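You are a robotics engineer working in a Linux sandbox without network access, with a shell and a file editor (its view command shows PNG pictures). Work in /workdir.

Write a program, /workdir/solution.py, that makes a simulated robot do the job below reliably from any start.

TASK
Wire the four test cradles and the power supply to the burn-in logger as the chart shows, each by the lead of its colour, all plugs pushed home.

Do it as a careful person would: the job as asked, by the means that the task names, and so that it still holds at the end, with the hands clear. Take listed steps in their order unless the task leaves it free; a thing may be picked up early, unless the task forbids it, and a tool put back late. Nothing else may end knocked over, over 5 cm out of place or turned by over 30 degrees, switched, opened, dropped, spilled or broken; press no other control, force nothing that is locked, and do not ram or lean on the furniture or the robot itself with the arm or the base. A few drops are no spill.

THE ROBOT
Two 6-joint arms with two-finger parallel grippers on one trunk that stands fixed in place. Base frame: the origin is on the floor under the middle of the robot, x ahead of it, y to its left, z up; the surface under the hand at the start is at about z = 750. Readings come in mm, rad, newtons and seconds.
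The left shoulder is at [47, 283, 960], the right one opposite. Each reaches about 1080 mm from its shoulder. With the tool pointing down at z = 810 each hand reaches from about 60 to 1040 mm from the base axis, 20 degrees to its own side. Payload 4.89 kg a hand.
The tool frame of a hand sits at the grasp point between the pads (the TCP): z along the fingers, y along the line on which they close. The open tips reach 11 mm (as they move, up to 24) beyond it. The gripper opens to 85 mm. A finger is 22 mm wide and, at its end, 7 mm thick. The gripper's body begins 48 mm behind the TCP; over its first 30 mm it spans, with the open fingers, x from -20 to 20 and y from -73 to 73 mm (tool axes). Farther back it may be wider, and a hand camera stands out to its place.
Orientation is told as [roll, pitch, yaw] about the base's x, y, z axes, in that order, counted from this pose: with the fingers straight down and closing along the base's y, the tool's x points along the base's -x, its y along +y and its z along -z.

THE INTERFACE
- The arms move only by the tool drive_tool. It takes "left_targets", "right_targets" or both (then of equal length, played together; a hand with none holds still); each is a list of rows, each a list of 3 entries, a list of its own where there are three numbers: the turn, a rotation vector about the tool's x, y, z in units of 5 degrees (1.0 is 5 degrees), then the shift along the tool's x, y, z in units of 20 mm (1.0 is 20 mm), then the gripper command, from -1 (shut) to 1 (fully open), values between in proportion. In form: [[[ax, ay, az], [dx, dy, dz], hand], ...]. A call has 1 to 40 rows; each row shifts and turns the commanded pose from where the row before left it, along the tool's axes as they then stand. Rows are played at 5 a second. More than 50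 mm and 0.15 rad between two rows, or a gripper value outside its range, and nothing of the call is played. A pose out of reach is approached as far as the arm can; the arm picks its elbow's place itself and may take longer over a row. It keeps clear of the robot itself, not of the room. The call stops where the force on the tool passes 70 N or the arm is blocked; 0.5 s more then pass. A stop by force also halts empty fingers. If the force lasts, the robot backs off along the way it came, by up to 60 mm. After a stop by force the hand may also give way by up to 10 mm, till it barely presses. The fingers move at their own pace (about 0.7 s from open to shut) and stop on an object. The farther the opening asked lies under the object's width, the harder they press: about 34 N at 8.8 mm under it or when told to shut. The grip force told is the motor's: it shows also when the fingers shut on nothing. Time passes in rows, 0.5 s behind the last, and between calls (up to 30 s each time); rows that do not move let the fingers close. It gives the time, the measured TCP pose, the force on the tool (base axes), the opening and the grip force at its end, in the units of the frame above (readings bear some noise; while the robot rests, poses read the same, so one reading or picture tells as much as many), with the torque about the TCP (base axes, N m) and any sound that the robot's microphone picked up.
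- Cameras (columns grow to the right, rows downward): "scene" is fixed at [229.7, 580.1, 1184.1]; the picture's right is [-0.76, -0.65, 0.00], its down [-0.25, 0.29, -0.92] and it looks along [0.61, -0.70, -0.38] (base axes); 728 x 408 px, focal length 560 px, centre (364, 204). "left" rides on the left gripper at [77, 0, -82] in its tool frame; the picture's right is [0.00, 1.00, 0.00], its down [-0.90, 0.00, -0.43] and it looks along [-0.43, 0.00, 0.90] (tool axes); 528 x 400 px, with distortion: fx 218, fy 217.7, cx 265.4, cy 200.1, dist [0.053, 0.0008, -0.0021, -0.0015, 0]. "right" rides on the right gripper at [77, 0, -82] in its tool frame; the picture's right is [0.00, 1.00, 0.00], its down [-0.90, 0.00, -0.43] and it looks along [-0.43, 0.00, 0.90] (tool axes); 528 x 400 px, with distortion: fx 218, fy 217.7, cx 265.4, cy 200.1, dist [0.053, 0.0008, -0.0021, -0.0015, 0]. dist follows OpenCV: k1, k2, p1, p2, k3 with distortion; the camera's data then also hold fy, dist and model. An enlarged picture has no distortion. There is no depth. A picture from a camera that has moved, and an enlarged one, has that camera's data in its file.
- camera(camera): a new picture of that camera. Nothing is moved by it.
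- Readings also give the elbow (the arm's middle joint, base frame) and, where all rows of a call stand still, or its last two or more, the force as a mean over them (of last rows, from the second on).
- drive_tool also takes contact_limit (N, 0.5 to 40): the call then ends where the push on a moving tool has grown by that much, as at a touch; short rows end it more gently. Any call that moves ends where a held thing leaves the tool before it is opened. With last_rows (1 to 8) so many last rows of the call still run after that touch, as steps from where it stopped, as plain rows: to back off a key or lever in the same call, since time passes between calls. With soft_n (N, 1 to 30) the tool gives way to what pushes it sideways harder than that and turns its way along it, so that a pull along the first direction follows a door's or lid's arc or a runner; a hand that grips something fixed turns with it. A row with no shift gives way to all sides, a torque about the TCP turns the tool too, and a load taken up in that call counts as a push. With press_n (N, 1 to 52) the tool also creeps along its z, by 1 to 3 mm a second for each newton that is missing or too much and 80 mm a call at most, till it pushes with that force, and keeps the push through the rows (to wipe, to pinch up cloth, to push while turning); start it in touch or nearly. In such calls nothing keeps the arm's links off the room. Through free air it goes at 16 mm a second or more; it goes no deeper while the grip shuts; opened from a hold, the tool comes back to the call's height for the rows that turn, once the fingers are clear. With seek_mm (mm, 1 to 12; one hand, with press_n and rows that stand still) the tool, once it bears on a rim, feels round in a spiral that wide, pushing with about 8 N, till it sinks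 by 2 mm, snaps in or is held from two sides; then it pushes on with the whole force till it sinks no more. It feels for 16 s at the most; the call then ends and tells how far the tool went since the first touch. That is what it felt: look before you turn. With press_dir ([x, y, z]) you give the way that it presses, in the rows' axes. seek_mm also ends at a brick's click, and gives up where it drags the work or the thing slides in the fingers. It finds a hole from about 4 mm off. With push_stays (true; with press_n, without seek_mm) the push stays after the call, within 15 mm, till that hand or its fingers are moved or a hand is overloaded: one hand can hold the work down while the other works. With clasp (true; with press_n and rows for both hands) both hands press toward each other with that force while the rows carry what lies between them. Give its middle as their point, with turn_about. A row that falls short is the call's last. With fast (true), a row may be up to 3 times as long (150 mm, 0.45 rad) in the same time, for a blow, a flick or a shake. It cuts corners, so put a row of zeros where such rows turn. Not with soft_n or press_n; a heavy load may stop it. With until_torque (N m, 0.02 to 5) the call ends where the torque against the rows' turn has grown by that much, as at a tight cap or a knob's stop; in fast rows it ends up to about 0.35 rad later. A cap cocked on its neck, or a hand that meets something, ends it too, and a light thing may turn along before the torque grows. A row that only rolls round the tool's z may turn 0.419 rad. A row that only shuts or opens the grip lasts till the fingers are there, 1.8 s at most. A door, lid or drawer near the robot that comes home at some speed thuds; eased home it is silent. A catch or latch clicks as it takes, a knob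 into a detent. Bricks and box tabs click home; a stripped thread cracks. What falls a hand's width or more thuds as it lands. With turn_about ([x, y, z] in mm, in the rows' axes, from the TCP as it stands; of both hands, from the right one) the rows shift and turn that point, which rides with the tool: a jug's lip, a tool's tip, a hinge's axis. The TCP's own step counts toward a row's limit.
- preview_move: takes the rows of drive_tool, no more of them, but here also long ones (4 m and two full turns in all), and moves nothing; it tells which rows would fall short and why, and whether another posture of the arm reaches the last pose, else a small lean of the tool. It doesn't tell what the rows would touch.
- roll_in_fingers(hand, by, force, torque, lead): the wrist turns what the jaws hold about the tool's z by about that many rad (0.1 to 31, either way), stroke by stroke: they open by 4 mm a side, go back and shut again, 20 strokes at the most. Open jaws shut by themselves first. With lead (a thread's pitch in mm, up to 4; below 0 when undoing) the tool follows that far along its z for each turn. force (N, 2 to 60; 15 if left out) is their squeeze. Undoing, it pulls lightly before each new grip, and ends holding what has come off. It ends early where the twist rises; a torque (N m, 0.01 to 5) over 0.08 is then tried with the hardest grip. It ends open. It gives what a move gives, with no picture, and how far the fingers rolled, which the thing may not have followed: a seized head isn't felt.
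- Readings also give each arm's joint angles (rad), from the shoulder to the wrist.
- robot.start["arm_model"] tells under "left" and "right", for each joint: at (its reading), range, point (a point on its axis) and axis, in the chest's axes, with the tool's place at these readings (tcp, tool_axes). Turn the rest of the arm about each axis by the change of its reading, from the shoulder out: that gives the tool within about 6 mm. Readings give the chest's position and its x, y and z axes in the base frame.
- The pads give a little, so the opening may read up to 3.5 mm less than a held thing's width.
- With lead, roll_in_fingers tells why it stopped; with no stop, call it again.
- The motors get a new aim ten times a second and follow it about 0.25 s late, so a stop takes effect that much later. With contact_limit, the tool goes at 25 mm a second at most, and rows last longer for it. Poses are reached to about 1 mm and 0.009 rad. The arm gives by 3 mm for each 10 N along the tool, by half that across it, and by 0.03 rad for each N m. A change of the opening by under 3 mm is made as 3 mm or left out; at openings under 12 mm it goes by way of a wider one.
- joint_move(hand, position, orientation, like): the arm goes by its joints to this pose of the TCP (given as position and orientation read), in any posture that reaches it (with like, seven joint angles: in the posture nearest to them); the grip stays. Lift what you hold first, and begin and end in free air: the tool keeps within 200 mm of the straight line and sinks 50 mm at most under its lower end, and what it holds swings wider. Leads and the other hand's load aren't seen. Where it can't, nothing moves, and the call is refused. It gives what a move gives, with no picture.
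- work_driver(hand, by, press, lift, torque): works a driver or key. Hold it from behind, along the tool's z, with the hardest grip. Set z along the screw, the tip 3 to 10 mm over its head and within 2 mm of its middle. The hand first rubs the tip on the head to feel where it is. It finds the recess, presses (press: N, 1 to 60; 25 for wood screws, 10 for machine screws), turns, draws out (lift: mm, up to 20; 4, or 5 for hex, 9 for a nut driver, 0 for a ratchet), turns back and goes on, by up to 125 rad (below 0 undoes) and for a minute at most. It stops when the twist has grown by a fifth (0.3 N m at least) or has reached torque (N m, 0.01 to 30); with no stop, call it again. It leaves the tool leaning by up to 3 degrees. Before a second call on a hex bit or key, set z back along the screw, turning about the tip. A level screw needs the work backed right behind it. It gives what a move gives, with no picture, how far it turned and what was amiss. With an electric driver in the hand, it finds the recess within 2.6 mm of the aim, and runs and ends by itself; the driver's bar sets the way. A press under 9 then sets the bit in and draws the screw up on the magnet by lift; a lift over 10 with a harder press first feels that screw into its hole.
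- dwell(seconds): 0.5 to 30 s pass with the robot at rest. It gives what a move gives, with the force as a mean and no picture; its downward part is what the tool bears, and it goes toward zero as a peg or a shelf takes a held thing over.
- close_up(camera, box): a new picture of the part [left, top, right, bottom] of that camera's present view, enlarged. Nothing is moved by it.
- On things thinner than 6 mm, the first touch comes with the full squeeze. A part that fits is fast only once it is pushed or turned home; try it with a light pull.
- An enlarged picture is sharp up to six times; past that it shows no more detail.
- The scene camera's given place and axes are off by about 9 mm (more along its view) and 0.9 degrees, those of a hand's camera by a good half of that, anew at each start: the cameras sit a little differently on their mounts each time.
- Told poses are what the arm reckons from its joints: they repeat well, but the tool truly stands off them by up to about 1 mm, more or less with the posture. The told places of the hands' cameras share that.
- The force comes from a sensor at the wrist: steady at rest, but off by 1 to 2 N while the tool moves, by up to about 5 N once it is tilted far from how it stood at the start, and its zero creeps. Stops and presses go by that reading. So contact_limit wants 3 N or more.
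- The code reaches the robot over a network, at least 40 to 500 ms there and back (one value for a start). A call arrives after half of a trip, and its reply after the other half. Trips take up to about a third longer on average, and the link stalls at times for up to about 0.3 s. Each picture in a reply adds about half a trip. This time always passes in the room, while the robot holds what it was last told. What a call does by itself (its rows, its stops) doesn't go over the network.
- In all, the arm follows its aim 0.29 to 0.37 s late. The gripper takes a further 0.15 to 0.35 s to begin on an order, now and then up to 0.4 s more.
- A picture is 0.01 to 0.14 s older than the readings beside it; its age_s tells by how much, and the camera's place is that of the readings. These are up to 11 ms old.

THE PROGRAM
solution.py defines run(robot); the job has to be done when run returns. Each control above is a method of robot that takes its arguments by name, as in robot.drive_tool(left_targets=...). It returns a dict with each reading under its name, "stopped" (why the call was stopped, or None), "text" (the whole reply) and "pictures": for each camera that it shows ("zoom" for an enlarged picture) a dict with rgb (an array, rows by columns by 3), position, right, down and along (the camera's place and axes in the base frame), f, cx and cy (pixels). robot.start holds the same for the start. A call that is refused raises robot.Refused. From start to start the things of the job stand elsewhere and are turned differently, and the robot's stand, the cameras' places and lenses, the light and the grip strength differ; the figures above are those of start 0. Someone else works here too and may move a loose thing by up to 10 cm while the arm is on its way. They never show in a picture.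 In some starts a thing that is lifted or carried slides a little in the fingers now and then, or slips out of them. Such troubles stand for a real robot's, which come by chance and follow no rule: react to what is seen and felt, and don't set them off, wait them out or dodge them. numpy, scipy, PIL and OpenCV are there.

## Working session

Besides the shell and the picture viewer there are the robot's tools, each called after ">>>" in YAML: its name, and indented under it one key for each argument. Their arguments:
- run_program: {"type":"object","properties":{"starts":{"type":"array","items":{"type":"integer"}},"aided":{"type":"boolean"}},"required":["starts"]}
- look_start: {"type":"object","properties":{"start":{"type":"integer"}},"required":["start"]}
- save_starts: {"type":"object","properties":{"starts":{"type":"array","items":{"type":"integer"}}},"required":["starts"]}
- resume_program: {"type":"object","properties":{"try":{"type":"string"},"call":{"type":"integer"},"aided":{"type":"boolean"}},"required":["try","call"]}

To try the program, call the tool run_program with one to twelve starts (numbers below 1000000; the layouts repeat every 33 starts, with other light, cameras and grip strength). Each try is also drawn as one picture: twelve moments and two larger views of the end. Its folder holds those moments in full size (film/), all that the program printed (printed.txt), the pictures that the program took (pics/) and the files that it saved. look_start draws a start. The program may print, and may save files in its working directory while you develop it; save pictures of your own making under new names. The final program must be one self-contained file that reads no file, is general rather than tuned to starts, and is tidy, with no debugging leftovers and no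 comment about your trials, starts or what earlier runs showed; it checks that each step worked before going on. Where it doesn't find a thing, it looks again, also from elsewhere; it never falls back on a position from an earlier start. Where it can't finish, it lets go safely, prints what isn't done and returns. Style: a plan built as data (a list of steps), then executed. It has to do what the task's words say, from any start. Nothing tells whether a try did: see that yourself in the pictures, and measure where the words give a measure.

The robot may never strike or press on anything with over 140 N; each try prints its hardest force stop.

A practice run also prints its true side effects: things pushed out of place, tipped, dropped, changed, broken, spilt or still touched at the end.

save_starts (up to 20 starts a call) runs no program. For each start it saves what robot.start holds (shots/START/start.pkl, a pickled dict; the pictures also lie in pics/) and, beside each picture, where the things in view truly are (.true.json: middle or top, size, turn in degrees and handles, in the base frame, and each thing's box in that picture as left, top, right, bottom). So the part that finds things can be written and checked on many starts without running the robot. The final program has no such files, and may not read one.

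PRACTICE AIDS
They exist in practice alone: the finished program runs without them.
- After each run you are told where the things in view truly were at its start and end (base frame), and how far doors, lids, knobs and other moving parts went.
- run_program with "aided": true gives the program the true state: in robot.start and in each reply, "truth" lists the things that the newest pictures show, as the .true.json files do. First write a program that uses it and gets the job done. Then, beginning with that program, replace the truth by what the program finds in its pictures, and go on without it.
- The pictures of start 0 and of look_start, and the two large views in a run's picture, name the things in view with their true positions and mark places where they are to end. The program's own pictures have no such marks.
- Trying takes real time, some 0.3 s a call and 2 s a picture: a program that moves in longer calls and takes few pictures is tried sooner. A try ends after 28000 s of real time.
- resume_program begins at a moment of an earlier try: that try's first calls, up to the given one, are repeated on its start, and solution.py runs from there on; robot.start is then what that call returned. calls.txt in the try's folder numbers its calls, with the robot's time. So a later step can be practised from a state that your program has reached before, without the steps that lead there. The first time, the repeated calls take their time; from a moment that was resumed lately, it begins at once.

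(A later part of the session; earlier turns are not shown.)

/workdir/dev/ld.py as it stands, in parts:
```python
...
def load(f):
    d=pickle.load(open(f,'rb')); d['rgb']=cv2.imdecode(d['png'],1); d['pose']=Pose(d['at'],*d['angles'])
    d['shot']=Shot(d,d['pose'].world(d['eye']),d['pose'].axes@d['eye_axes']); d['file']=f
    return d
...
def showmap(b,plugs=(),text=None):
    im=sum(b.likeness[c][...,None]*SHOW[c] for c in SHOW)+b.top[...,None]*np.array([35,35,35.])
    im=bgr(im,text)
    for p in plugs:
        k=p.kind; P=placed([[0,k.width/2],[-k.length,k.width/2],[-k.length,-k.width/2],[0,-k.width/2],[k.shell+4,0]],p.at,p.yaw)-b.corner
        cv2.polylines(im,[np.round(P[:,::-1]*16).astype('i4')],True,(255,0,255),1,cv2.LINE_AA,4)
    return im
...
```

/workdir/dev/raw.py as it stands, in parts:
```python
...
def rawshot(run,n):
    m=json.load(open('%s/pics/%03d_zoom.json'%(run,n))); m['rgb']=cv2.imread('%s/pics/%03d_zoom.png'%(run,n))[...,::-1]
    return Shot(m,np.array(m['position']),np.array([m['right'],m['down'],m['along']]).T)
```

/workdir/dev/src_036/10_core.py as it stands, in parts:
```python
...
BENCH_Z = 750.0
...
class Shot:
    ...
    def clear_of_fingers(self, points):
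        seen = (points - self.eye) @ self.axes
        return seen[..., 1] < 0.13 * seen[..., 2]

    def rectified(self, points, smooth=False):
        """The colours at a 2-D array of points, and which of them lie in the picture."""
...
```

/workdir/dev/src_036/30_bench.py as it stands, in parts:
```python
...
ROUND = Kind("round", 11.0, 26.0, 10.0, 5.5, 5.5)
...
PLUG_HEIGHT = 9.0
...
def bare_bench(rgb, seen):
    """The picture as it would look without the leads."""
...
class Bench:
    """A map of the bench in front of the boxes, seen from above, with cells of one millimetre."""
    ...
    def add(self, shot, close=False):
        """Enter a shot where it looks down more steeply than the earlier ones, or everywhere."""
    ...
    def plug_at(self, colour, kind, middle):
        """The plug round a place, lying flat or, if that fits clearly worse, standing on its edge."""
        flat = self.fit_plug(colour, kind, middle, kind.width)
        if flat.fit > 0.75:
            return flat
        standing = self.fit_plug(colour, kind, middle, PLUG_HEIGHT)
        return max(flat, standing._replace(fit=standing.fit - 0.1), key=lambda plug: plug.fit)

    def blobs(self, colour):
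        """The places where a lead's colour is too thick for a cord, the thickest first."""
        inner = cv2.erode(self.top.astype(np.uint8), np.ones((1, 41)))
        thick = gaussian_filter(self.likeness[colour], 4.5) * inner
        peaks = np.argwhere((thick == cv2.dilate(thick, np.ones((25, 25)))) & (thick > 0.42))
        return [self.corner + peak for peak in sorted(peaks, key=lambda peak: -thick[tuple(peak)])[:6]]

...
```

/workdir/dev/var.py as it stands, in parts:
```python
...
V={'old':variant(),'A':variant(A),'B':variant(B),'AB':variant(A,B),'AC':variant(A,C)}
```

```bash
cd /workdir; cat dev/raw.py; cat dev/ld.py; cat dev/var.py; cat dev/ev.py; cat runs/038_start536/printed.txt | head -50; ls runs/038_start536
```

```text
exec(open('/workdir/dev/ld.py').read())
import json
def rawshot(run,n):
    m=json.load(open('%s/pics/%03d_zoom.json'%(run,n))); m['rgb']=cv2.imread('%s/pics/%03d_zoom.png'%(run,n))[...,::-1]
    return Shot(m,np.array(m['position']),np.array([m['right'],m['down'],m['along']]).T)
import glob,pickle,sys,os
sys.path.insert(0,'/workdir')
exec(''.join(open(f).read() for f in sorted(glob.glob('/workdir/src/*.py'))))
from montage import mont
np.set_printoptions(precision=2, suppress=True, linewidth=170)
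def load(f):
    d=pickle.load(open(f,'rb')); d['rgb']=cv2.imdecode(d['png'],1); d['pose']=Pose(d['at'],*d['angles'])
    d['shot']=Shot(d,d['pose'].world(d['eye']),d['pose'].axes@d['eye_axes']); d['file']=f
    return d
def bgr(im,text=None):
    im=np.clip(im,0,255).astype('u1'); im=np.ascontiguousarray(im[...,::-1]) if im.ndim==3 else cv2.cvtColor(im,cv2.COLOR_GRAY2BGR)
    if text: cv2.putText(im,str(text),(4,14),0,0.5,(0,255,0),1)
    return im
SHOW={'red':(255,0,0),'yellow':(255,255,0),'blue':(0,80,255),'white':(255,255,255),'black':(0,255,0),'blend':(160,0,160)}
def showmap(b,plugs=(),text=None):
    im=sum(b.likeness[c][...,None]*SHOW[c] for c in SHOW)+b.top[...,None]*np.array([35,35,35.])
    im=bgr(im,text)
    for p in plugs:
        k=p.kind; P=placed([[0,k.width/2],[-k.length,k.width/2],[-k.length,-k.width/2],[0,-k.width/2],[k.shell+4,0]],p.at,p.yaw)-b.corner
        cv2.polylines(im,[np.round(P[:,::-1]*16).astype('i4')],True,(255,0,255),1,cv2.LINE_AA,4)
    return im
def truth_front(t):
    k={'wide':WIDE,'narrow':NARROW,'round':ROUND}[t['name'].split()[0]]; yaw=t['yaw']+90
    tot=k.shell+k.length+10
    return k,np.array(t['centre'][:2])+heading(yaw)*(tot/2-k.shell),wrap(yaw)
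import inspect
SRC=open('/workdir/dev/src_030/30_bench.py').read(); SRC=SRC[SRC.index('def colour_likeness'):SRC.index('class Bench')]
def variant(*subs):
    s=SRC
    for a,b in subs:
        assert a in s,a; s=s.replace(a,b)
    g=dict(globals()); exec(s,g); return g['colour_likeness']
A=('0.1 * ramp(-light, 0.55, 1.0)','0.18 * ramp(-light, 0.6, 0.95)')
B=('ramp(-light, 0.08, 0.36) * black','ramp(light / np.minimum(cv2.erode(light, disc(9)), -0.55), 0.15, 0.65) * black')
C=('ramp(-light, 0.08, 0.36) * black','ramp(light / np.minimum(cv2.erode(light, disc(9)), -0.5), 0.2, 0.75) * black')
V={'old':variant(),'A':variant(A),'B':variant(B),'AB':variant(A,B),'AC':variant(A,C)}
exec(open('/workdir/dev/ld.py').read())
DS=pickle.load(open('dev/ds.pk','rb'))
def bench_of(o,fn):
    b=Bench.__new__(Bench); b.corner=o['corner']; sh=o['seen'].shape; b.cells=b.corner+np.indices(sh).transpose(1,2,0)
    b.slant=(b.cells-o['eye'][:2])/(o['eye'][2]-750); b.top=np.ones(sh,bool)
    b.likeness={c:(l*o['seen']).astype('f4') for c,l in fn(o['rgb'].astype('f4'),o['bg'].astype('f4'),True).items()}
    return b
def one(o,fn):
    b=bench_of(o,fn); k,front,yaw=truth_front(o['t']); mid=front-heading(yaw)*k.length/2
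    bl=[x for x in b.blobs(o['col']) if np.linalg.norm(x-mid)<40]
    if not bl: return (99,99,99,0)
    p=max((b.plug_at(o['col'],k,x) for x in bl),key=lambda p:p.fit); d=middle_of(p)-mid
    return (d@heading(yaw),d@heading(yaw+90),wrap(p.yaw-yaw),p.fit)
def run_all(fn,col,name='',show=8):
    S=[o for o in DS if o['col']==col]; R=np.array([one(o,fn) for o in S]); A=abs(R)
    print(name,col,len(S),'along',np.percentile(A[:,0],[50,90,98]),'across',np.percentile(A[:,1],[50,90,98]),'yaw',np.percentile(A[:,2],[50,90,98]),'fit',np.percentile(R[:,3],[2,10,50]))
    for i in np.argsort(-(A[:,1]+A[:,0]/2+A[:,2]/4+5*np.maximum(0.7-R[:,3],0)))[:show]: print('   ',i,S[i]['f'][5:],R[i])
    return S,R
setback with the black lead: a plug was not found
setback with the black lead: a plug was not found
setback with the black lead: the plug is not where it was
setback with the black lead: a plug was not found
setback with the black lead: a plug was not found
setback with the black lead: a plug was not found
setback with the black lead: a plug was not found
setback with the black lead: a plug was not found
setback with the black lead: the plug is not where it was
setback with the black lead: a plug was not found
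setback with the black lead: the plug is not where it was
setback with the black lead: the plug is not where it was
setback with the black lead: a plug was not found
setback with the black lead: a plug was not found
setback with the black lead: a plug was not found
setback with the black lead: a plug was not found
setback with the black lead: a plug was not found
setback with the black lead: a plug was not found
setback with the black lead: a plug was not found
setback with the black lead: a plug was not found
setback with the black lead: a plug was not found
setback with the black lead: a plug was not found
setback with the black lead: a plug was not found
setback with the black lead: a plug was not found
not done: a round plug of the black lead is not in its socket
calls.txt
film
film.png
pics
printed.txt
solution.py
```

```bash
cd /workdir; cat > /tmp/a.py <<'E'
exec(open('dev/raw.py').read())
ims=[]
for n in (29,30,200,201):
    im=cv2.imread('runs/038_start536/pics/%03d_zoom.png'%n); print(n,im.shape, json.load(open('runs/038_start536/pics/%03d_zoom.json'%n))['position'])
    im=cv2.resize(im,(800,int(im.shape[0]*800/im.shape[1]))); cv2.putText(im,str(n),(4,20),0,0.7,(0,255,0),2); ims.append(im)
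h=max(i.shape[0] for i in ims); ims=[np.pad(i,((0,h-i.shape[0]),(0,0),(0,0))) for i in ims]
cv2.imwrite('v/a.png',np.vstack([np.hstack(ims[:2]),np.hstack(ims[2:])]))
E
python /tmp/a.py
```

```text
29 (399, 528, 3) [728.7, 175.2, 1117.4]
30 (399, 528, 3) [728.6, 175.3, 1117.4]
200 (399, 528, 3) [815.5, 258.5, 963.3]
201 (399, 528, 3) [799.8, -187.3, 968.3]
```

View /workdir/v/a.png

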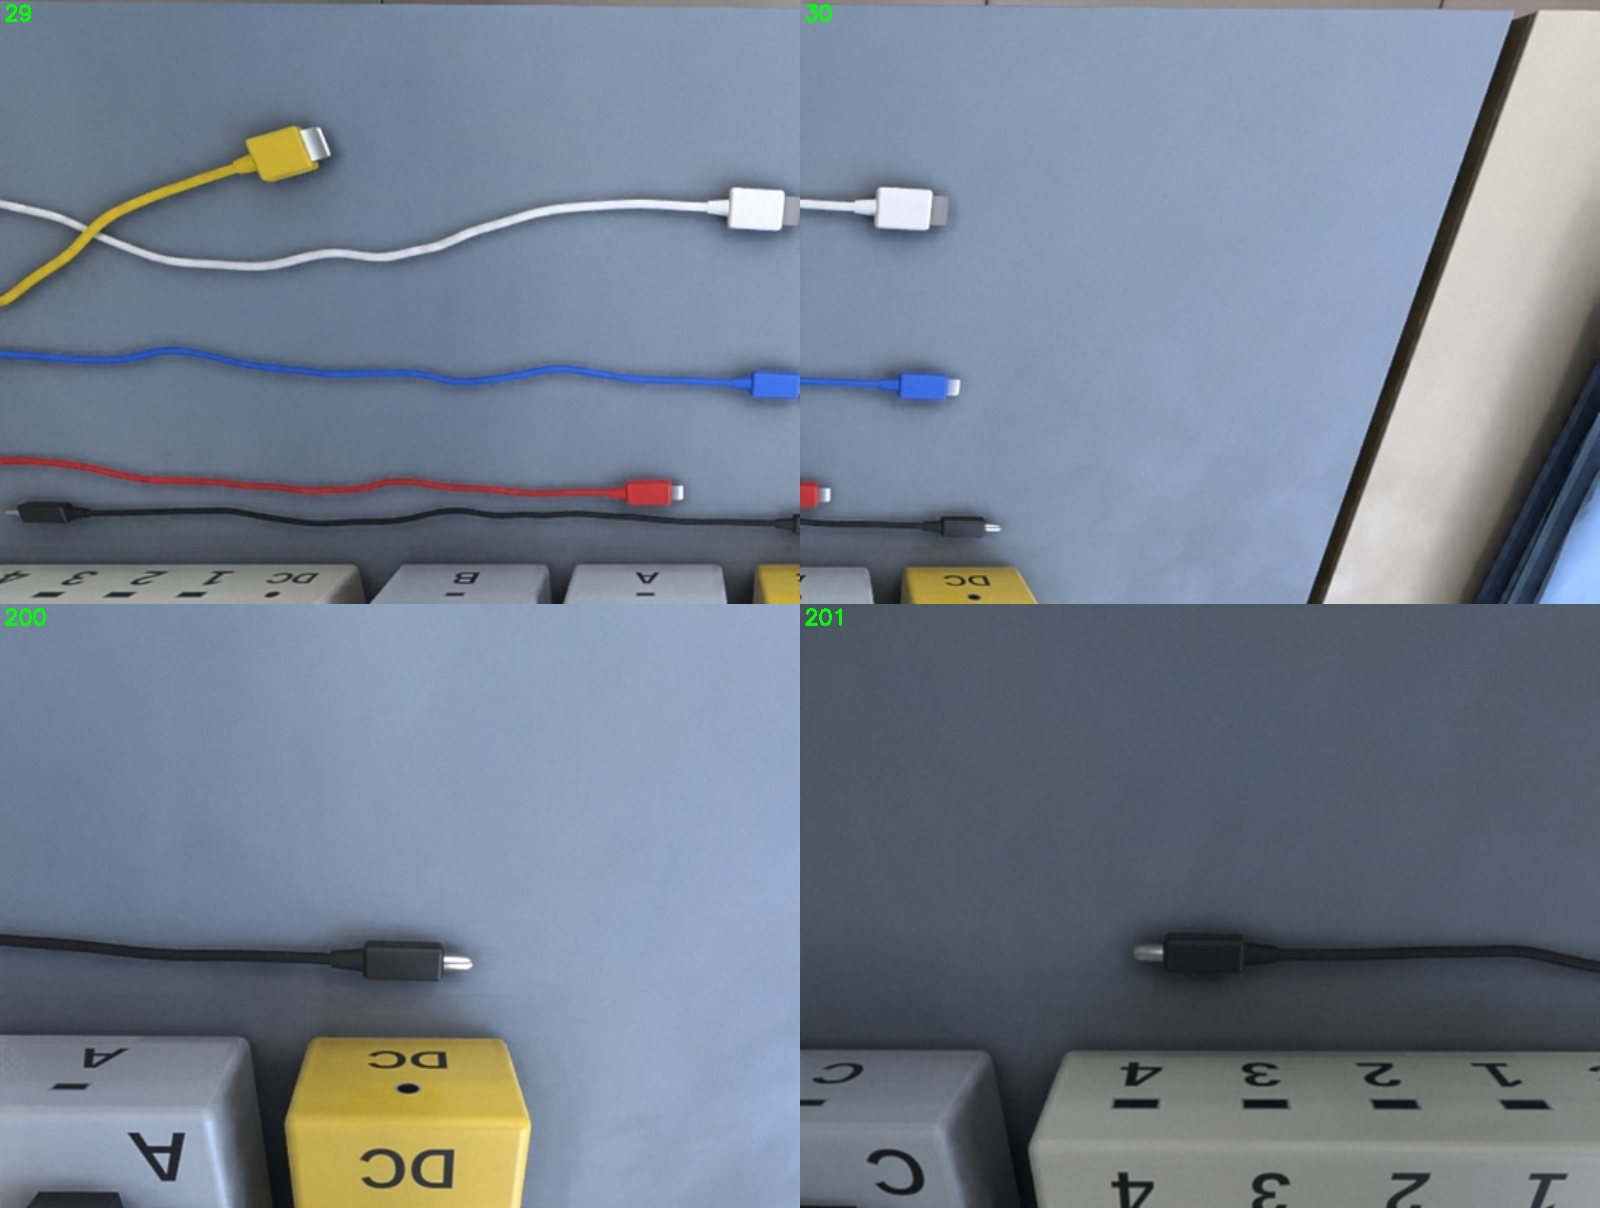

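```bash
cd /workdir; cat > /tmp/a.py <<'E'
exec(open('dev/raw.py').read())
exec(open('dev/var.py').read())
cur=colour_likeness
rows=[]
for name,fn in (('old',V['old']),('cur',cur)):
    colour_likeness=fn
    ims=[]
    for n,close in ((29,False),(30,False),(200,True),(201,True)):
        s=rawshot('runs/038_start536',n); b=Bench(905,-75); b.add(s,close)
        bl=b.blobs('black'); ps=[b.plug_at('black',ROUND,x) for x in bl]
        print(name,n,[(np.round(p.at),round(p.yaw),p.width,round(float(p.fit),2)) for p in ps])
        im=showmap(b,[],None); c=(np.array([878,240 if n!=201 else -170])-b.corner).astype(int)
        ims.append(cv2.resize(im[c[0]-40:c[0]+25,c[1]-50:c[1]+50],None,fx=4,fy=4,interpolation=0))
        if name=='cur':
            points = np.dstack([b.cells, np.full(b.top.shape, BENCH_Z + PLUG_HEIGHT / 2)])
            rgb, seen = s.rectified(points, smooth=True); seen &= s.clear_of_fingers(points)
            part = tuple(slice(index.min(), index.max() + 1) for index in np.nonzero(seen))
            bg=np.zeros_like(rgb); bg[part]=bare_bench(rgb[part],seen[part])
            print(rgb[c[0]-12:c[0]+14:2,c[1]+(18 if n!=201 else -5)].round(), bg[c[0],c[1]+18])
    rows.append(np.hstack(ims))
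cv2.imwrite('v/a.png',np.vstack(rows))
E
python /tmp/a.py
```

```text
old 29 [(array([ 868., -205.]), -90, 11.0, 0.81), (array([879., 242.]), 84, 11.0, 0.39)]
old 30 [(array([877., 266.]), 88, 11.0, 0.61), (array([882., 222.]), -75, 11.0, 0.42)]
old 200 [(array([878., 270.]), 90, 11.0, 0.41)]
old 201 [(array([ 862., -198.]), -90, 11.0, 0.53)]
cur 29 [(array([ 868., -205.]), -90, 11.0, 0.8), (array([879., 242.]), 84, 11.0, 0.37)]
[[101. 115. 134.]
 [ 93. 104. 120.]
 [ 70.  75.  87.]
 [ 40.  41.  47.]
 [ 70.  71.  79.]
 [ 70.  74.  85.]
 [ 66.  72.  80.]
 [ 60.  63.  73.]
 [ 55.  59.  68.]
 [ 61.  68.  78.]
 [ 68.  75.  86.]
 [ 73.  80.  89.]
 [ 75.  82.  89.]] [0. 0. 0.]
cur 30 [(array([871., 216.]), -92, 11.0, 0.43), (array([877., 266.]), 88, 11.0, 0.6)]
[[104. 118. 136.]
 [ 90. 101. 117.]
 [ 71.  78.  90.]
 [ 35.  38.  44.]
 [ 64.  66.  72.]
 [ 70.  74.  86.]
 [ 70.  75.  87.]
 [ 67.  71.  84.]
 [ 66.  71.  83.]
 [ 72.  79.  93.]
 [ 73.  83.  98.]
 [ 81.  90. 104.]
 [ 80.  89. 101.]] [ 92. 103. 119.]
cur 200 [(array([878., 268.]), 88, 11.0, 0.41)]
[[121. 137. 161.]
 [105. 120. 139.]
 [ 87.  97. 111.]
 [ 51.  56.  65.]
 [ 61.  62.  68.]
 [ 60.  62.  70.]
 [ 55.  58.  66.]
 [ 54.  57.  65.]
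 [ 53.  55.  62.]
 [ 53.  57.  65.]
 [ 69.  80.  94.]
 [ 77.  87.  99.]
 [ 82.  90. 101.]] [ 94. 105. 120.]
cur 201 [(array([ 862., -198.]), -90, 11.0, 0.48)]
[[26. 27. 30.]
 [30. 33. 36.]
 [38. 43. 49.]
 [45. 50. 56.]
 [49. 55. 62.]
 [49. 55. 61.]
 [52. 58. 64.]
 [52. 59. 64.]
 [51. 58. 64.]
 [51. 58. 64.]
 [51. 57. 63.]
 [52. 59. 64.]
 [49. 55. 60.]] [52. 59. 65.]
```

View /workdir/v/a.png

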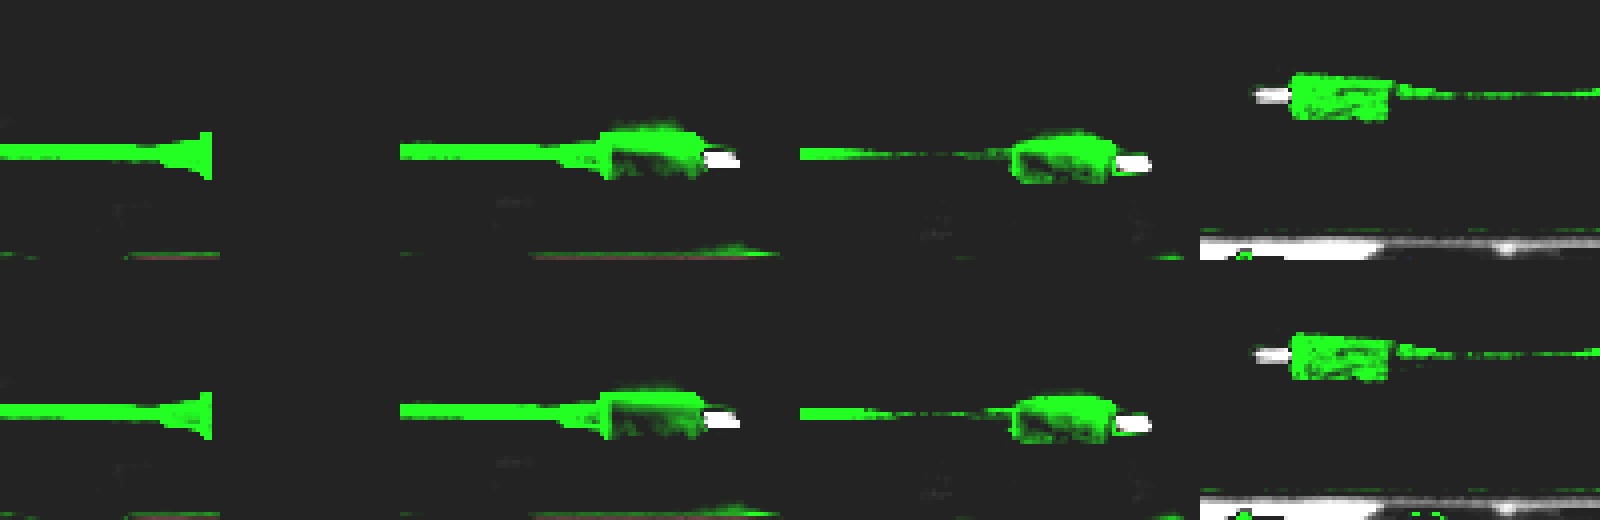

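```bash
cd /workdir; cat src/70_job.py
```

```text
# ----------------------------------------------------------------------------------------- the job

# The force in newtons at which a move gives way, and the cost of a grip that has to push a cord aside.
TUG = 6.0
CRAMPED = 22.0


class Job:
    """What is known of the room, and the actions that the steps are made of."""

    def __init__(self, rig):
        self.rig = rig
        self.face = self.middle = self.bench = None
        self.sockets, self.wiring = [], {}
        # By the step that plugs them in: the loose plugs, the grips tried on them, and for the
        # seated ones the number of sounds that had been heard when they were last seen in place.
        self.plugs, self.tried, self.seated = {}, defaultdict(list), {}
        self.attempts = Counter()

    def loose_ends(self, colour):
        return [end for end in (PlugIn(colour, socket) for socket in self.wiring[colour]) if end not in self.seated]

    # ----- looking

    def hover(self, hand, eye, pitches=(0, -12, -24, -36)):
        """The pose that puts the hand's camera at a place, as upright as the arm's reach allows."""
        poses = [Pose.putting(hand.eye, np.array(eye, float), pitch=pitch) for pitch in pitches]
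        return next((pose for pose in poses if hand.spare_reach(pose) > 25), poses[-1])

    def make_room(self, hand, *places):
        """Have the other hand draw back towards the robot unless it is well clear of these places."""
        other = self.rig.other(hand)
        nearest = max(other.side * place[1] for place in places)
        if other.aim.at[0] > 450 and (other.side * other.aim.at[1] < nearest + 420 or other.aim.at[2] < BENCH_Z + 200):
            other.move(Pose([430, other.side * 340, 1040]))

    def go(self, *stages):
        """Move one hand or both through free air, if need be by way of places nearer to the shoulders."""
        hands = list(stages[0])
        if len(hands) == 1:
            self.make_room(hands[0], *(stage[hands[0]].at for stage in stages))
        if self.rig.move(*stages):
            return
        inward = {hand: np.append(70 * heading(bearing(hand.shoulder - hand.aim.at)), 0.0) for hand in hands}
        if not self.rig.move({hand: hand.aim.shifted(inward[hand]) for hand in hands},
                             {hand: stages[0][hand].shifted(inward[hand]) for hand in hands}, *stages):
            raise Trouble("an arm was held up on its way")

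    def find_supply(self, views):
        left = self.rig.hands[0]
        for x, y in views:
            left.asked_gap = FULL_GAP
            self.go({left: Pose([x, y, 1070])})
            front = supply_front(left.shot([0, 0, 528, 400]))
            if front is not None:
                yield front

    def find_sockets(self):
        """Look along the boxes from above and from low in front, starting at the supply."""
        fronts = self.find_supply([(720, 230), (780, 330), (660, 120), (760, 0)])
        for (face, start), shift in zip(fronts, (0, 35, -35, 15)):
            sightings = []
            for along, back, up, pitch in ((-20, 130, 190, -25), (-150, 185, 125, -50), (-280, 130, 190, -25)):
                sides = dict(zip(self.rig.hands, start + shift + along - np.array([0, 370])))
                for hand in sides:
                    hand.asked_gap = FULL_GAP
                self.rig.move({hand: self.hover(hand, [face - back, y, BENCH_Z + up], [pitch, pitch - 12])
                               for hand, y in sides.items()})
                for hand, y in sides.items():
                    shot = hand.look([[face, y + dy, BENCH_Z + dz] for dy, dz in grid([-150, 150], [5, BOX_HEIGHT])])
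                    sightings += sight_sockets(hand, shot, face)
            self.sockets = gather_sockets(sightings) if sightings else []
            if Counter(socket.kind for socket in self.sockets) == SOCKET_COUNTS:
                self.face = np.mean([socket.at[0] for socket in self.sockets])
                self.middle = (self.sockets[0].at[1] + self.sockets[-1].at[1]) / 2
                return
        raise Trouble("the ten sockets were not all found")

    def read_wiring(self):
        logger = np.mean([socket.at[1] for socket in self.sockets if socket.kind is WIDE])
        hand = self.rig.hands[int(logger < 0)]
        views = (170, 0, 170, 175), (130, 25, 170, 175), (210, -30, 200, 250), (150, -40, 190, 190)
        for back, aside, up, half in views:
            self.go({hand: self.hover(hand, [self.face - back, logger + aside, BENCH_Z + up], [-68])})
            board = [[self.face + 160, logger + dy, BENCH_Z + dz] for dy, dz in grid([-half, half], [50, 210])]
            self.wiring = read_chart(hand.look(board), self.sockets) or {}
            if self.wiring:
                return
        raise Trouble("the chart could not be read")

    def enter(self, shot, close=False):
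        """Add a shot to the map, leaving out the plugs that are in their sockets."""
        self.bench.add(shot, close)
        for colour, socket in self.seated:
            ends = np.array([socket.at - [socket.kind.length + 4, 0, 0], socket.at])
            shadows = shot.eye + (ends - shot.eye) * (shot.eye[2] - BENCH_Z - 4) / (shot.eye[2] - socket.at[2])
            self.bench.likeness[colour][self.bench.near(shadows[:, :2], socket.kind.width / 2 + 5)] = 0

    def survey(self):
        """Map the bench with both hands, check the seated plugs and find the loose ones."""
        for hand in self.rig.hands:
            hand.asked_gap = FULL_GAP
        self.rig.move({hand: self.hover(hand, [self.face - 175, self.middle + hand.side * 250, BENCH_Z + 370])
                       for hand in self.rig.hands})
        shots = [hand.look([[self.face - back, self.middle + hand.side * out, BENCH_Z]
                            for back, out in grid([-25, 265], outs)])
                 for hand in self.rig.hands for outs in ([-20, 290], [260, 570])]
        for end, heard in list(self.seated.items()):
            shot = min(shots, key=lambda shot: abs(shot.project(end.socket.at)[0] - shot.rgb.shape[1] / 2))
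            if seated_contrast(shot, *end) > 0.2:
                self.seated[end] = len(self.rig.sounds)
            elif any("pop" in sound for sound in self.rig.sounds[heard:]):
                del self.seated[end]
        self.bench = Bench(self.face, self.middle)
        for shot in shots:
            self.enter(shot)
        self.match_plugs()

    def match_plugs(self):
        """Find in the map the plug for each socket that is still empty."""
        self.plugs = {}
        for colour in COLOURS:
            ends = self.loose_ends(colour)
            plugs = self.bench.find_plugs(colour, [end.socket.kind for end in ends]) if ends else []
            cost = [[np.sum((plug.at - end.socket.at[:2]) ** 2) + 1e9 * (plug.kind is not end.socket.kind)
                     for end in ends] for plug in plugs]
            if plugs:
                self.plugs.update({ends[k]: plugs[j] for j, k in zip(*linear_sum_assignment(cost))})

    def look_down(self, places, half_size):
        """Map the bench round a place for each hand afresh, from close above it."""
        stage = {}
        for hand, (x, y) in places.items():
            eyes = {pitch: np.array([min(x - 25 + 3.5 * pitch, self.face - 50), y, BENCH_Z + 225 + pitch])
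                    for pitch in (0, -10, -20, -28)}
            poses = [Pose.putting(hand.eye, eye, pitch=pitch) for pitch, eye in eyes.items()]
            stage[hand] = next((pose for pose in poses if hand.spare_reach(pose) > 30), poses[-1])
            hand.asked_gap = FULL_GAP
        self.go(stage)
        for hand, place in places.items():
            corners = place + grid([-1, 1], [-1, 1]) * half_size
            self.enter(hand.look(np.insert(corners, 2, BENCH_Z, axis=1)), close=True)

    def find(self, *ends):
        """Make sure that these plugs are in the map; if they are not, go over the bench from close by."""
        for shift in (0, 60):
            if all(end in self.plugs for end in ends):
                return
            for out in (390, 200, 10):
                self.look_down({hand: np.array([self.face - 125, self.middle + out + shift - back])
                                for hand, back in zip(self.rig.hands, (0, 440))}, [125, 150])
            self.match_plugs()
        if not all(end in self.plugs for end in ends):
            raise Trouble("a plug was not found")

    def look_closely(self, ends):
        """Place a plug for each hand more exactly, from just above it."""
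        self.look_down({hand: middle_of(self.plugs[end]) for hand, end in ends.items()}, [75, 100])
        for end in ends.values():
            plug = self.plugs[end]
            fits = [self.bench.plug_at(plug.colour, plug.kind, blob) for blob in self.bench.blobs(plug.colour)
                    if np.linalg.norm(blob - middle_of(plug)) < 40]
            if max((fit.fit for fit in fits), default=0) < 0.5:
                raise Trouble("the plug is not where it was")
            self.plugs[end] = max(fits, key=lambda fit: fit.fit)

    def left_to_right(self, colour):
        """The loose ends of a lead that are in the map."""
        return sorted((end for end in self.plugs if end.colour == colour), key=lambda end: -self.plugs[end].at[1])

    def lines(self):
        """The course of each lead that has both plugs loose, from left to right."""
        plugs = {colour: [self.plugs[end] for end in self.left_to_right(colour)] for colour in COLOURS}
        return {colour: self.bench.trace(*pair) for colour, pair in plugs.items() if len(pair) == 2}

    # ----- choosing

    def heights(self, plug, trail=(), cords=True):
        """How high things stand on the bench, but for a plug and a stretch of its cord."""
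        bench = self.bench
        own = bench.footprint(plug, 2.3)
        if len(trail):
            own |= bench.near([at for at, _ in trail], CORD / 2 + 2.3)
        loose = np.zeros(own.shape, np.float32)
        for colour, likeness in bench.likeness.items():
            there = gaussian_filter(likeness, 0.8) > 0.5
            height = np.full(own.shape, CORD)
            across = there & bench.footprint(plug, -1.5)
            if colour != plug.colour and colour in COLOURS and across.sum() > 20:
                height[bench.near(bench.cells[across].mean(0), 25)] = PLUG_HEIGHT + CORD
            for end in self.seated:
                if end.colour == colour:
                    away = np.linalg.norm(bench.cells - end.socket.at[:2] + [36, 0], axis=2)
                    height = np.maximum(height, 44 * ramp(-away, -100, -15))
            loose = np.maximum(loose, height * there * cords)
        thick = cv2.morphologyEx((~own & (loose > 0)).astype(np.uint8), cv2.MORPH_OPEN, disc(9))
        loose = np.maximum(loose, thick * PLUG_HEIGHT)
        for other in self.plugs.values():
            if other.colour != plug.colour:
                loose = np.maximum(loose, bench.footprint(other, 0) * PLUG_HEIGHT)
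        heights = np.pad(loose * ~own, ((0, 220), (0, 0))).astype(np.float32)
        beyond = bench.corner[0] + np.arange(len(heights))[:, None] - self.face
        sides = bench.cells[0, :, 1]
        row = (sides < self.sockets[0].at[1] + 45) & (sides > self.sockets[-1].at[1] - 55)
        heights[(beyond >= 0) & row] = BOX_HEIGHT
        for socket in self.sockets:
            aside = abs(sides - socket.at[1])
            if socket.kind is NARROW:
                heights[(beyond > 8) & (aside < 50)] = 105
            if any(end.socket is socket for end in self.seated):
                plugged = (beyond > -40) & (beyond < 0) & (aside < socket.kind.width / 2 + 3)
                heights[plugged] = socket.at[2] - BENCH_Z + 8
        heights[beyond.ravel() > 80] = 300
        return heights, cv2.dilate(heights, disc(5))

    def reaches(self, hand, hold, socket):
        return hand.spare_reach(hold.pose(socket.place(hand) + [8, 0, 0])) > 12

    def taker(self, hand, end):
        """The hand on a plug's side, or the other one if the plug has strayed out of its reach."""
        other = self.rig.other(hand)
        spare = {each: max(each.spare_reach(grip.pose.shifted(UP * 70))
                           for grip in itertools.islice(body_grips(each, self.plugs[end]), 2))
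                 for each in (hand, other)}
        return other if spare[hand] < min(10, spare[other]) else hand

    def best_grip(self, end, hands, to_plug_in, laid=None):
        """The best way to take a plug, and to reach the place where it is to be laid, if there is one.

        If it is to be plugged in, a grip that can push it home is preferred, and as a last resort one
        on its cord will do to move it.
        """
        plug, socket = self.plugs[end], end.socket

        def style(grip):
            return grip.firm, grip.width, grip.height, *np.round(grip.pose.angles[:2])

        def rated(grip):
            far = grip.hand.side * (socket.at[1] if grip.firm else plug.at[1]) < 0
            return grip._replace(cost=grip.cost + 0.7 * far + 8 * (not grip.firm) + 3 * used[style(grip)])

        def best_of(grips, heights, extra):
            best = None
            for grip in sorted(map(rated, grips), key=lambda grip: grip.cost):
                if best and best.cost <= grip.cost + extra:
                    break
                poses = [moved(grip.pose, plug, stop.at, plug.yaw + wrap(stop.yaw - plug.yaw))
                         for stop in (plug, laid) if stop]
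                spare = min(grip.hand.spare_reach(pose.shifted(UP * up)) for pose in poses for up in (0, 70))
                if spare < 10 or (grip.firm and not self.reaches(grip.hand, expected_hold(grip.pose, plug), socket)):
                    continue
                exact, wide = room_for(grip, self.bench, heights)
                cost = grip.cost + extra + 2 * (wide < -0.1) + 1.5 * (spare < 35)
                if exact >= -0.1 and (best is None or cost < best.cost):
                    best = grip._replace(cost=cost)
            return best

        used = Counter(map(style, self.tried[end]))
        body = [grip for hand in hands for grip in body_grips(hand, plug)]
        body = [grip._replace(firm=False) for grip in body] + [grip for grip in body if grip.firm and to_plug_in]
        choice = [best_of(body, self.heights(plug), 0)]
        if choice[0] is None or choice[0].cost > 15:
            choice.append(best_of(body, self.heights(plug, cords=False), CRAMPED))
            if to_plug_in:
                trail = self.bench.cord_of(plug, 200)
                cord = [grip for hand in hands for grip in cord_grips(hand, trail)]
                choice.append(best_of(cord, self.heights(plug, trail), 6))
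        return min(filter(None, choice), key=lambda grip: grip.cost, default=None)

    def crowding(self, places, plug, moving):
        """How badly each place would do for a plug, of whose cord some length moves with it."""
        bench = self.bench
        own = (bench.likeness[plug.colour] > 0.2) & bench.near(plug.at, moving)
< truncated lines 274-373 >
...()) else [up]

    def lower(self, goals):
        """Bring what the hands hold down onto the bench and let go of it."""
        for up, step in ((10, 45), (0.7, 2.5)):
            self.feel({hand: pose.shifted(UP * up) for hand, pose in goals.items()}, step, 2.0)
        self.release(list(goals))

    def release(self, hands):
        for hand in hands:
            hand.asked_gap = min(hand.gap + 6, FULL_GAP)
        self.rig.drive({hand: hand.still(2) for hand in hands})
        self.rig.move({hand: hand.aim.shifted(UP * 25) for hand in hands}, contact_limit=8)
        self.rig.move({hand: hand.aim.shifted([min(self.face - 60 - hand.aim.at[0], 0), 0, 70]) for hand in hands})

    def let_go(self):
        """Lay down what the hands hold and lift them clear."""
        for hand in self.rig.hands:
            hand.aim = hand.pose
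        holding = [hand for hand in self.rig.hands
                   if hand.asked_gap == 0 and hand.gap > 1.5 and hand.aim.at[2] > BENCH_Z + 40]
        if holding:
            back = {hand: hand.aim.shifted([min(self.face - 100 - hand.aim.at[0], 0), 0, 0]) for hand in holding}
            self.feel(back, 45, TUG)
            self.feel({hand: raised(hand.aim, BENCH_Z + 4) for hand in holding}, 4, TUG)
        low = [hand for hand in self.rig.hands if hand.aim.at[2] < BENCH_Z + 120]
        if low:
            self.release(low)

    def topple(self, grip, plug, first_side):
        """Tip over a plug that stands on its edge; tells whether there was room for that."""
        hand, opening = grip.hand, PLUG_HEIGHT + 10
        level = grip._replace(pose=Pose.putting([0, 0, finger_length(grip.width)], grip.pose.world(
            [0, 0, finger_length(grip.width)]), yaw=grip.pose.angles[2]), opening=opening)
        heights = self.heights(plug, cords=False)
        for side in (first_side, -first_side):
            way = [regripped(level, PLUG_HEIGHT, side * lean, height, -side * aside)
                   for lean, height, aside in ((0, 7.5, 0), (25, 4.5, 4), (50, 3.5, 8))]
            away = way[-1].shifted(-30 * way[-1].axes[:, 2])
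            if (min(hand.spare_reach(pose) for pose in (*way, away)) > 10
                    and min(room_for(level._replace(pose=pose), self.bench, heights)[0] for pose in way) > -3):
                hand.grip(opening)
                self.feel({hand: way[0]}, 3, 3.0)
                hand.grip(0.0)
                hand.move(*way[1:], step=3, contact_limit=10)
                hand.grip(opening)
                hand.move(hand.aim.shifted([*(away.at - way[-1].at)[:2], 8]), step=3, contact_limit=10)
                hand.move(hand.aim.shifted(UP * 70), contact_limit=10)
                hand.move(Pose(hand.aim.at + UP * 40, yaw=hand.aim.angles[2]))
                return True
        return False

    def draw_out(self, grip, end, far):
        """Swing a held plug up and round, so that it pulls the far one to a free place; gives that place."""
        hand, plug, start = grip.hand, self.plugs[end], tail_of(far)
        swings, pulls = grid(np.arange(-60, 61, 10), np.arange(50, 171, 10)).T
        yaws = plug.yaw + wrap(bearing(plug.at - start) - plug.yaw) + swings
        ways = np.array([heading(yaw) for yaw in yaws])
        bodies, tails, fronts = (start + ways * (pulls + ahead)[:, None] for ahead in (-23, 0, 325))
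        for k in np.argsort(self.crowding(bodies, far, CORD_LENGTH) + pulls / 4 + abs(swings) / 5):
            pose = raised(moved(grip.pose, plug, fronts[k], yaws[k]), BENCH_Z + 260)
            over_bench = 70 < self.face - fronts[k, 0] < LANE_DEPTHS[0] and abs(fronts[k, 1] - self.middle) < 520
            if over_bench and hand.spare_reach(pose) > 20:
                self.make_room(hand, hand.aim.at, pose.at)
                self.carry(*self.lifted([hand]), {hand: pose})
                return tails[k]
        return start

    def put_down(self, grip, end, anchor, span, shift=0.0):
        """Carry a held plug to a free spot and leave it there, with its cord lifted off the bench up to an anchor."""
        hand, spot = grip.hand, self.free_spot(grip, end, anchor, span, shift)[1]
        if abs(spot.angles[0]) > 11:
            spot = regripped(grip._replace(pose=spot), grip.width + 2, spot.angles[0] / 2, 0)
        inward = np.minimum((anchor - spot.at[:2]) / 4, [self.face - 70 - spot.at[0], np.inf])
        over = raised(spot.shifted([*inward, 0]), max(BENCH_Z + 0.6 * span, CARRY_Z))
        way = [over] * int(hand.spare_reach(over) > 15) + [raised(spot, CARRY_Z)]
        self.make_room(hand, hand.aim.at, spot.at)
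        self.carry(*self.lifted([hand]), *({hand: pose} for pose in way))
        self.lower({hand: spot})

    def push_home(self, hand, plug, expected, socket):
        """Push the held plug into its socket; tells whether it snapped home."""
        kind, mouth = socket.kind, socket.place(hand)
        heard, hold = len(self.rig.sounds), expected

        def at(gap):
            return hold.pose(mouth - [gap, 0, 0])

        def gap():
            return mouth[0] - hand.pose.world(hold.front)[0]

        def home():
            if gap() < kind.shell - 2.5 and not snapped():
                hand.move(hand.aim.shifted([14, 0, 0]), step=2, contact_limit=25)
            return snapped()

        def snapped():
            return any("snap" in sound for sound in self.rig.sounds[heard:])

        for look, seek in ((False, 0), (True, 4), (False, 6), (True, 6)):
            hold = seen_hold(hand, plug, expected) if look else expected
            if not -32 < hold.pitch < 6:
                continue
            hand.move(at(kind.shell + 7), at(kind.shell + 2), step=3)
            hand.move(at(-7), step=2, contact_limit=20 if seek else 15)
            if home():
                return True
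            if seek:
                hand.move(at(kind.shell + 1.5), step=4)
                self.rig.drive({hand: hand.still(10)}, press_n=25, seek_mm=seek, press_dir=hand.aim.axes[0].tolist())
                hand.aim = hand.pose
                if home():
                    return True
            hand.move(hand.aim.shifted([gap() - kind.shell - 7, 0, 0]), step=4)
            if hand.gap < plug.width - 2:
                raise Trouble("the plug slipped out")
        return False

    def firm_up(self, hand):
        """Press firmly on a plug that has snapped in, which it may do just short of the bottom, and ease off."""
        self.rig.drive({hand: hand.still(7)}, press_n=24, press_dir=hand.aim.axes[0].tolist())
        hand.move(hand.aim.shifted([0.25 * hand.force[0], 0, 0]))
        hand.aim = hand.pose

    def bring_to_socket(self, hand, plug, hold, socket):
        mouth = socket.place(hand)
        self.make_room(hand, hand.aim.at, mouth)
        way = [stage[hand] for stage in self.lifted([hand])]
        ready = hold.pose(np.append(mouth[:2] - [60, 0], CARRY_Z))
        if (ready.at - way[-1].at)[:2] @ heading(plug.yaw) < -40:
            # Turning first lets the cord follow in a loop instead of buckling.
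            turned = Pose(way[-1].at + 0.2 * (ready.at - way[-1].at), *(0.8 * ready.angles + 0.2 * way[-1].angles))
            if hand.spare_reach(turned) > 10:
                way.append(turned)
        way += [ready, hold.pose(mouth - [30, 0, -4]), hold.pose(mouth - [plug.kind.shell + 7, 0, 0])]
        self.carry(*({hand: pose} for pose in way))

    # ----- the steps

    def pick_up(self, hand, end):
        """Take the plug on a hand's side of a lead only to move it; gives the grip."""
        hand = self.taker(hand, end)
        self.look_closely({hand: end})
        grip = self.best_grip(end, [hand], False)
        if grip is None:
            raise Trouble("there is no room for the fingers")
        self.take({end: grip})
        return grip

    def draw_aside(self, hand, end):
        """Make room for the fingers at a plug: move the lead that runs closest past it, by the end on that side."""
        lines, body = self.lines(), middle_of(self.plugs[end])
        colour = min(set(lines) - {end.colour}, key=lambda colour: distances([body], lines[colour])[0])
        line, neighbour = lines[colour][::hand.side], self.left_to_right(colour)[hand.side < 0]
        stretch = line[:distances(line, [body]).argmin() + 1]
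        away = heading(bearing(stretch[-1] - body))
        grip = self.pick_up(hand, neighbour)
        self.put_down(grip, neighbour, stretch[-1] + 8 * away, length_of(stretch) + 50, 90 * away)

    def uncross(self, attempt):
        """Lift the end of a lead off those that it lies over and put it beside them; tells whether there was one."""
        lines, choices = self.lines(), []
        for colour, line in lines.items():
            others = [other for other in lines.values() if other is not line]
            for hand, end in zip(self.rig.hands, self.left_to_right(colour)):
                stretch = self.bench.overlying(line[::hand.side], others)
                if stretch is not None:
                    blocked = next(body_grips(hand, self.plugs[end]))._replace(cost=35)
                    grip = self.best_grip(end, [self.taker(hand, end)], False) or blocked
                    place = stretch[-1], length_of(stretch)
                    cost = grip.cost + self.free_spot(grip, end, *place)[0] / 2 + 4 * len(self.tried[end])
                    choices.append((cost, hand, grip, end, place))
        if not choices:
            return False
        _, hand, grip, end, place = min(choices, key=lambda choice: choice[0])
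        if grip.cost > CRAMPED + 8 and attempt % 3:
            self.draw_aside(hand, end)
        else:
            self.put_down(self.pick_up(hand, end), end, *place)
        return True

    def lay_out(self, step):
        """Lift a lead by both plugs and lay it straight in its lane. If it lies under another, is curled
        up or has a plug that is hard to take or to reach, only that is put right."""
        self.attempts[step.colour] += 1
        self.find(*self.loose_ends(step.colour))
        pair, lines, attempt = self.left_to_right(step.colour), self.lines(), self.attempts[step.colour]
        ends, line = dict(zip(self.rig.hands, pair)), lines.pop(step.colour)
        beneath = sum(self.bench.covered(line, other).sum() for other in lines.values()) > 0.8
        if beneath and attempt % 6 and self.uncross(attempt):
            return
        slack = CORD_LENGTH + 60 - (line[0, 1] - line[-1, 1])
        takers = [self.taker(hand, end) for hand, end in ends.items()]
        curled, strayed = slack > 110, np.not_equal(takers, self.rig.hands)
        in_order = not (curled or strayed.any())
        if in_order:
            self.look_closely(ends)
        laid = {end: step.lane.laid(self.plugs[end], hand.side) for hand, end in ends.items() if in_order}
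        grips = {end: self.best_grip(end, [hand], False, laid.get(end)) for hand, end in zip(takers, pair)}
        costs = np.array([grip.cost if grip else 100 for grip in grips.values()])
        if not in_order or costs.max() == 100 or (attempt % 3 and costs.max() > max(18, costs.min() + 4)):
            beyond = np.array([1, -1]) * (line[[0, -1], 1] - self.middle) + max(slack, 60) - 510
            k = np.argmin(costs + np.maximum(beyond, 0) / 20 - 15 * strayed)
            grip, far = self.pick_up(self.rig.hands[k], pair[k]), self.plugs[pair[1 - k]]
            anchor = tail_of(far) if curled else self.draw_out(grip, pair[k], far)
            shift = strayed[k] * np.array([-80, -80 * grip.hand.side])
            self.put_down(grip, pair[k], anchor, CORD_LENGTH + 15 + 20 * curled, shift)
            return
        holds, goals = self.take(grips), {}
        for hand, end in ends.items():
            plug = self.plugs[end]._replace(width=held_width(hand, self.plugs[end]))
            goals[hand] = holds[end].pose(np.append(laid[end].at, BENCH_Z + plug_height(plug) / 2),
                                          hand.aim.angles[2] + wrap(laid[end].yaw - plug.yaw))
        self.carry(*self.lifted(ends, CARRY_Z + 20), {hand: raised(pose, CARRY_Z + 20) for hand, pose in goals.items()})
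        self.lower(goals)

    def plug_in(self, end):
        """Take a plug and push it home. One that cannot be held for that is only moved or tipped over."""
        self.attempts[end] += 1
        self.find(end)
        grip = self.best_grip(end, self.rig.hands, True)
        self.look_closely({grip.hand if grip else self.rig.hands[int(self.plugs[end].at[1] < 0)]: end})
        grip = self.best_grip(end, self.rig.hands, True)
        if grip is None:
            raise Trouble("there is no room for the fingers")
        hold, hand, kind = self.take({end: grip})[end], grip.hand, end.socket.kind
        plug = self.plugs[end]._replace(width=held_width(hand, self.plugs[end]))
        if grip.firm and (kind is ROUND or abs(hand.gap - kind.width) < 1):
            self.bring_to_socket(hand, plug, hold, end.socket)
            if self.push_home(hand, plug, hold, end.socket):
                self.seated[end] = len(self.rig.sounds)
                self.firm_up(hand)
                self.release([hand])
                return
            self.carry({hand: hand.aim.shifted([-25, 0, 8])})
        elif grip.width != CORD and plug.width == PLUG_HEIGHT and self.attempts[end] % 3:
            if self.topple(grip, self.plugs[end], (-1) ** self.attempts[end]):
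                return
        self.put_down(grip, end, placed([-150, 0], plug.at, plug.yaw), 177)

    def finished(self, step):
        """Whether the newest survey shows the step as done."""
        if isinstance(step, PlugIn):
            return step in self.seated
        plugs = [self.plugs[end] for end in self.left_to_right(step.colour)]
        misses = [np.linalg.norm(plug.at - step.lane.laid(plug, side).at) for plug, side in zip(plugs, (1, -1))]
        return len(misses) == 2 and max(misses) < 25

    def execute(self, plan):
        """Carry out the steps in turn, up to the first one that the next survey does not show as done."""
        actions = {LayOut: self.lay_out, PlugIn: self.plug_in}
        for step in plan:
            try:
                actions[type(step)](step)
            except Trouble as trouble:
                print(f"setback with the {step.colour} lead: {trouble}")
                self.let_go()
            self.survey()
            if not self.finished(step):
                return


def run(robot):
    job = Job(Rig(robot))
    try:
        calibrate_cameras(job.rig)
        job.find_sockets()
        job.read_wiring()
        job.survey()
        while plan := make_plan(job):
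            job.execute(plan)
    except (Trouble, robot.Refused) as trouble:
        print(f"stopped: {trouble}")
        job.let_go()
    if not job.wiring:
        print("not done: no lead is plugged in")
    for colour in job.wiring:
        for end in job.loose_ends(colour):
            print(f"not done: a {end.socket.kind.name} plug of the {colour} lead is not in its socket")
```

```bash
cd /workdir; cat dev/reg.py dev/regcmp.py; ls dev; ls -la dev/ds.pk; ls runs | wc -l
```

```text
import sys,glob,pickle,re,os
exec(open('/workdir/dev/ld.py').read().replace('/workdir/src/',sys.argv[1]))
import types
FM=pickle.load(open('dev/fm.pk','rb')); st=pickle.load(open('shots/0/start.pkl','rb'))
res={}; done=set()
for run in sorted(glob.glob('runs/*_start*'),reverse=True):
    n=int(run.split('start')[1])
    fs=sorted(glob.glob(run+'/p*_survey_?.pk'),key=lambda f:int(re.search(r'/p(\d+)_',f)[1]))
    if int(run[5:8])<19 or n in done or len(fs)<40: continue
    done.add(n); face,mid=FM[n%33]; N=len(fs)//4
    for k in sorted({0,3,6,min(N-4,10)}):
        ds=[load(f) for f in fs[4*k:4*k+4]]
        if not ds[0].get('truth'): continue
        T={}
        for d in ds:
            for t in (d['truth']['things'] if isinstance(d['truth'],dict) else d['truth']):
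                if t['name'].endswith('plug'): T[t['name'],tuple(t['centre'])]=t
        j=Job(Rig(types.SimpleNamespace(start=st))); j.face,j.middle=face,mid
        j.sockets=[Socket(kk,None,{None:np.array([j.face,y+j.middle+25,792.])}) for kk,y in zip([ROUND,NARROW,NARROW,ROUND,WIDE,WIDE,WIDE,WIDE,NARROW,NARROW],[310,210,105,5,-39.5,-78.5,-117.5,-156.5,-255,-360])]
        j.wiring={c:[j.sockets[i] for i in v] for c,v in dict(black=[0,3],red=[1,5],blue=[2,4],yellow=[8,7],white=[9,6]).items()}
        U=[]
        for t in T.values():
            if not any(u['name']==t['name'] and np.linalg.norm(np.subtract(u['centre'],t['centre']))<5 for u in U): U.append(t)
        for t in U:
            if t['centre'][2]>788 and t['centre'][0]>face-20:
                c=t['name'].split()[1]; j.seated[PlugIn(c,min(j.wiring[c],key=lambda s:abs(s.at[1]-t['centre'][1])))]=0
        j.bench=Bench(face,mid)
        for d in ds: j.enter(d['shot'])
        j.match_plugs()
        for i,t in enumerate(U):
            if 750<t['centre'][2]<765:
                kind,front,yaw=truth_front(t); c=t['name'].split()[1]
                P=[p for p in j.plugs.values() if p.colour==c and p.kind.name==kind.name]
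                p=min(P,key=lambda p:np.linalg.norm(p.at-front),default=None)
                res[run[5:],k,t['name'],i]=(np.linalg.norm(p.at-front),abs(wrap(p.yaw-yaw)),p.fit) if p else (999,999,0)
        L=j.lines()
        for a,b in itertools.permutations(L,2): res[run[5:],k,'cov',a+'/'+b]=(j.bench.covered(L[b],L[a]).sum(),0,0)
pickle.dump(res,open(sys.argv[2],'wb'))
import pickle,numpy as np
np.set_printoptions(precision=2,suppress=True)
o,n=(pickle.load(open('/tmp/%s.pk'%k,'rb')) for k in ('old','new'))
K=[k for k in o if k[2]!='cov']; print(len(K))
for name,r in (('old',o),('new',n)):
    A=np.array([r[k] for k in K]); B=np.array([r[k] for k in K if 'black' in k[2]])
    print(name,'bad',(A[:,0]>8).sum(),'black',np.percentile(B[:,0],[50,90,99]),np.percentile(B[:,2],[1,10,50]))
for k in K:
    if (o[k][0]>8)or(n[k][0]>8): print(k,np.array(o[k]),np.array(n[k]))
for k in o:
    if k[2]=='cov' and k in n and abs(o[k][0]-n[k][0])>0.5: print(k,round(o[k][0],1),round(n[k][0],1))
base.py
bw.pk
c1.py
c2.py
c3.py
c4.py
c5.pkl
c5.py
c6.py
c7.py
d1.py
depth.py
depth2.py
drop.py
ds.pk
e1.py
e2.py
e3.py
e4.py
e5.py
e6.py
e7.py
e8.py
edge.py
ev.py
extent.py
f1.py
f2.py
fake.py
fcal.pkl
fm.pk
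g1.py
g2.py
h1.py
h2.py
hooks.py
k1.py
k2.py
k3.py
k4.py
k5.py
k6.py
k7.py
k8.py
l1.py
layouts.pk
ld.py
mkds.py
mv.py
only_survey.py
ov.py
press.py
raw.py
reg.py
regcmp.py
s1.py
s2.py
s3.py
s4.py
s5.py
s6.py
src_015
src_019
src_021
src_023
src_025
src_026
src_027
src_030
src_036
sun.py
t1.py
t2.py
u1.py
v1.py
var.py
vf.py
-rw-r--r-- 1 agent agent 268286351 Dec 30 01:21 dev/ds.pk
221
```

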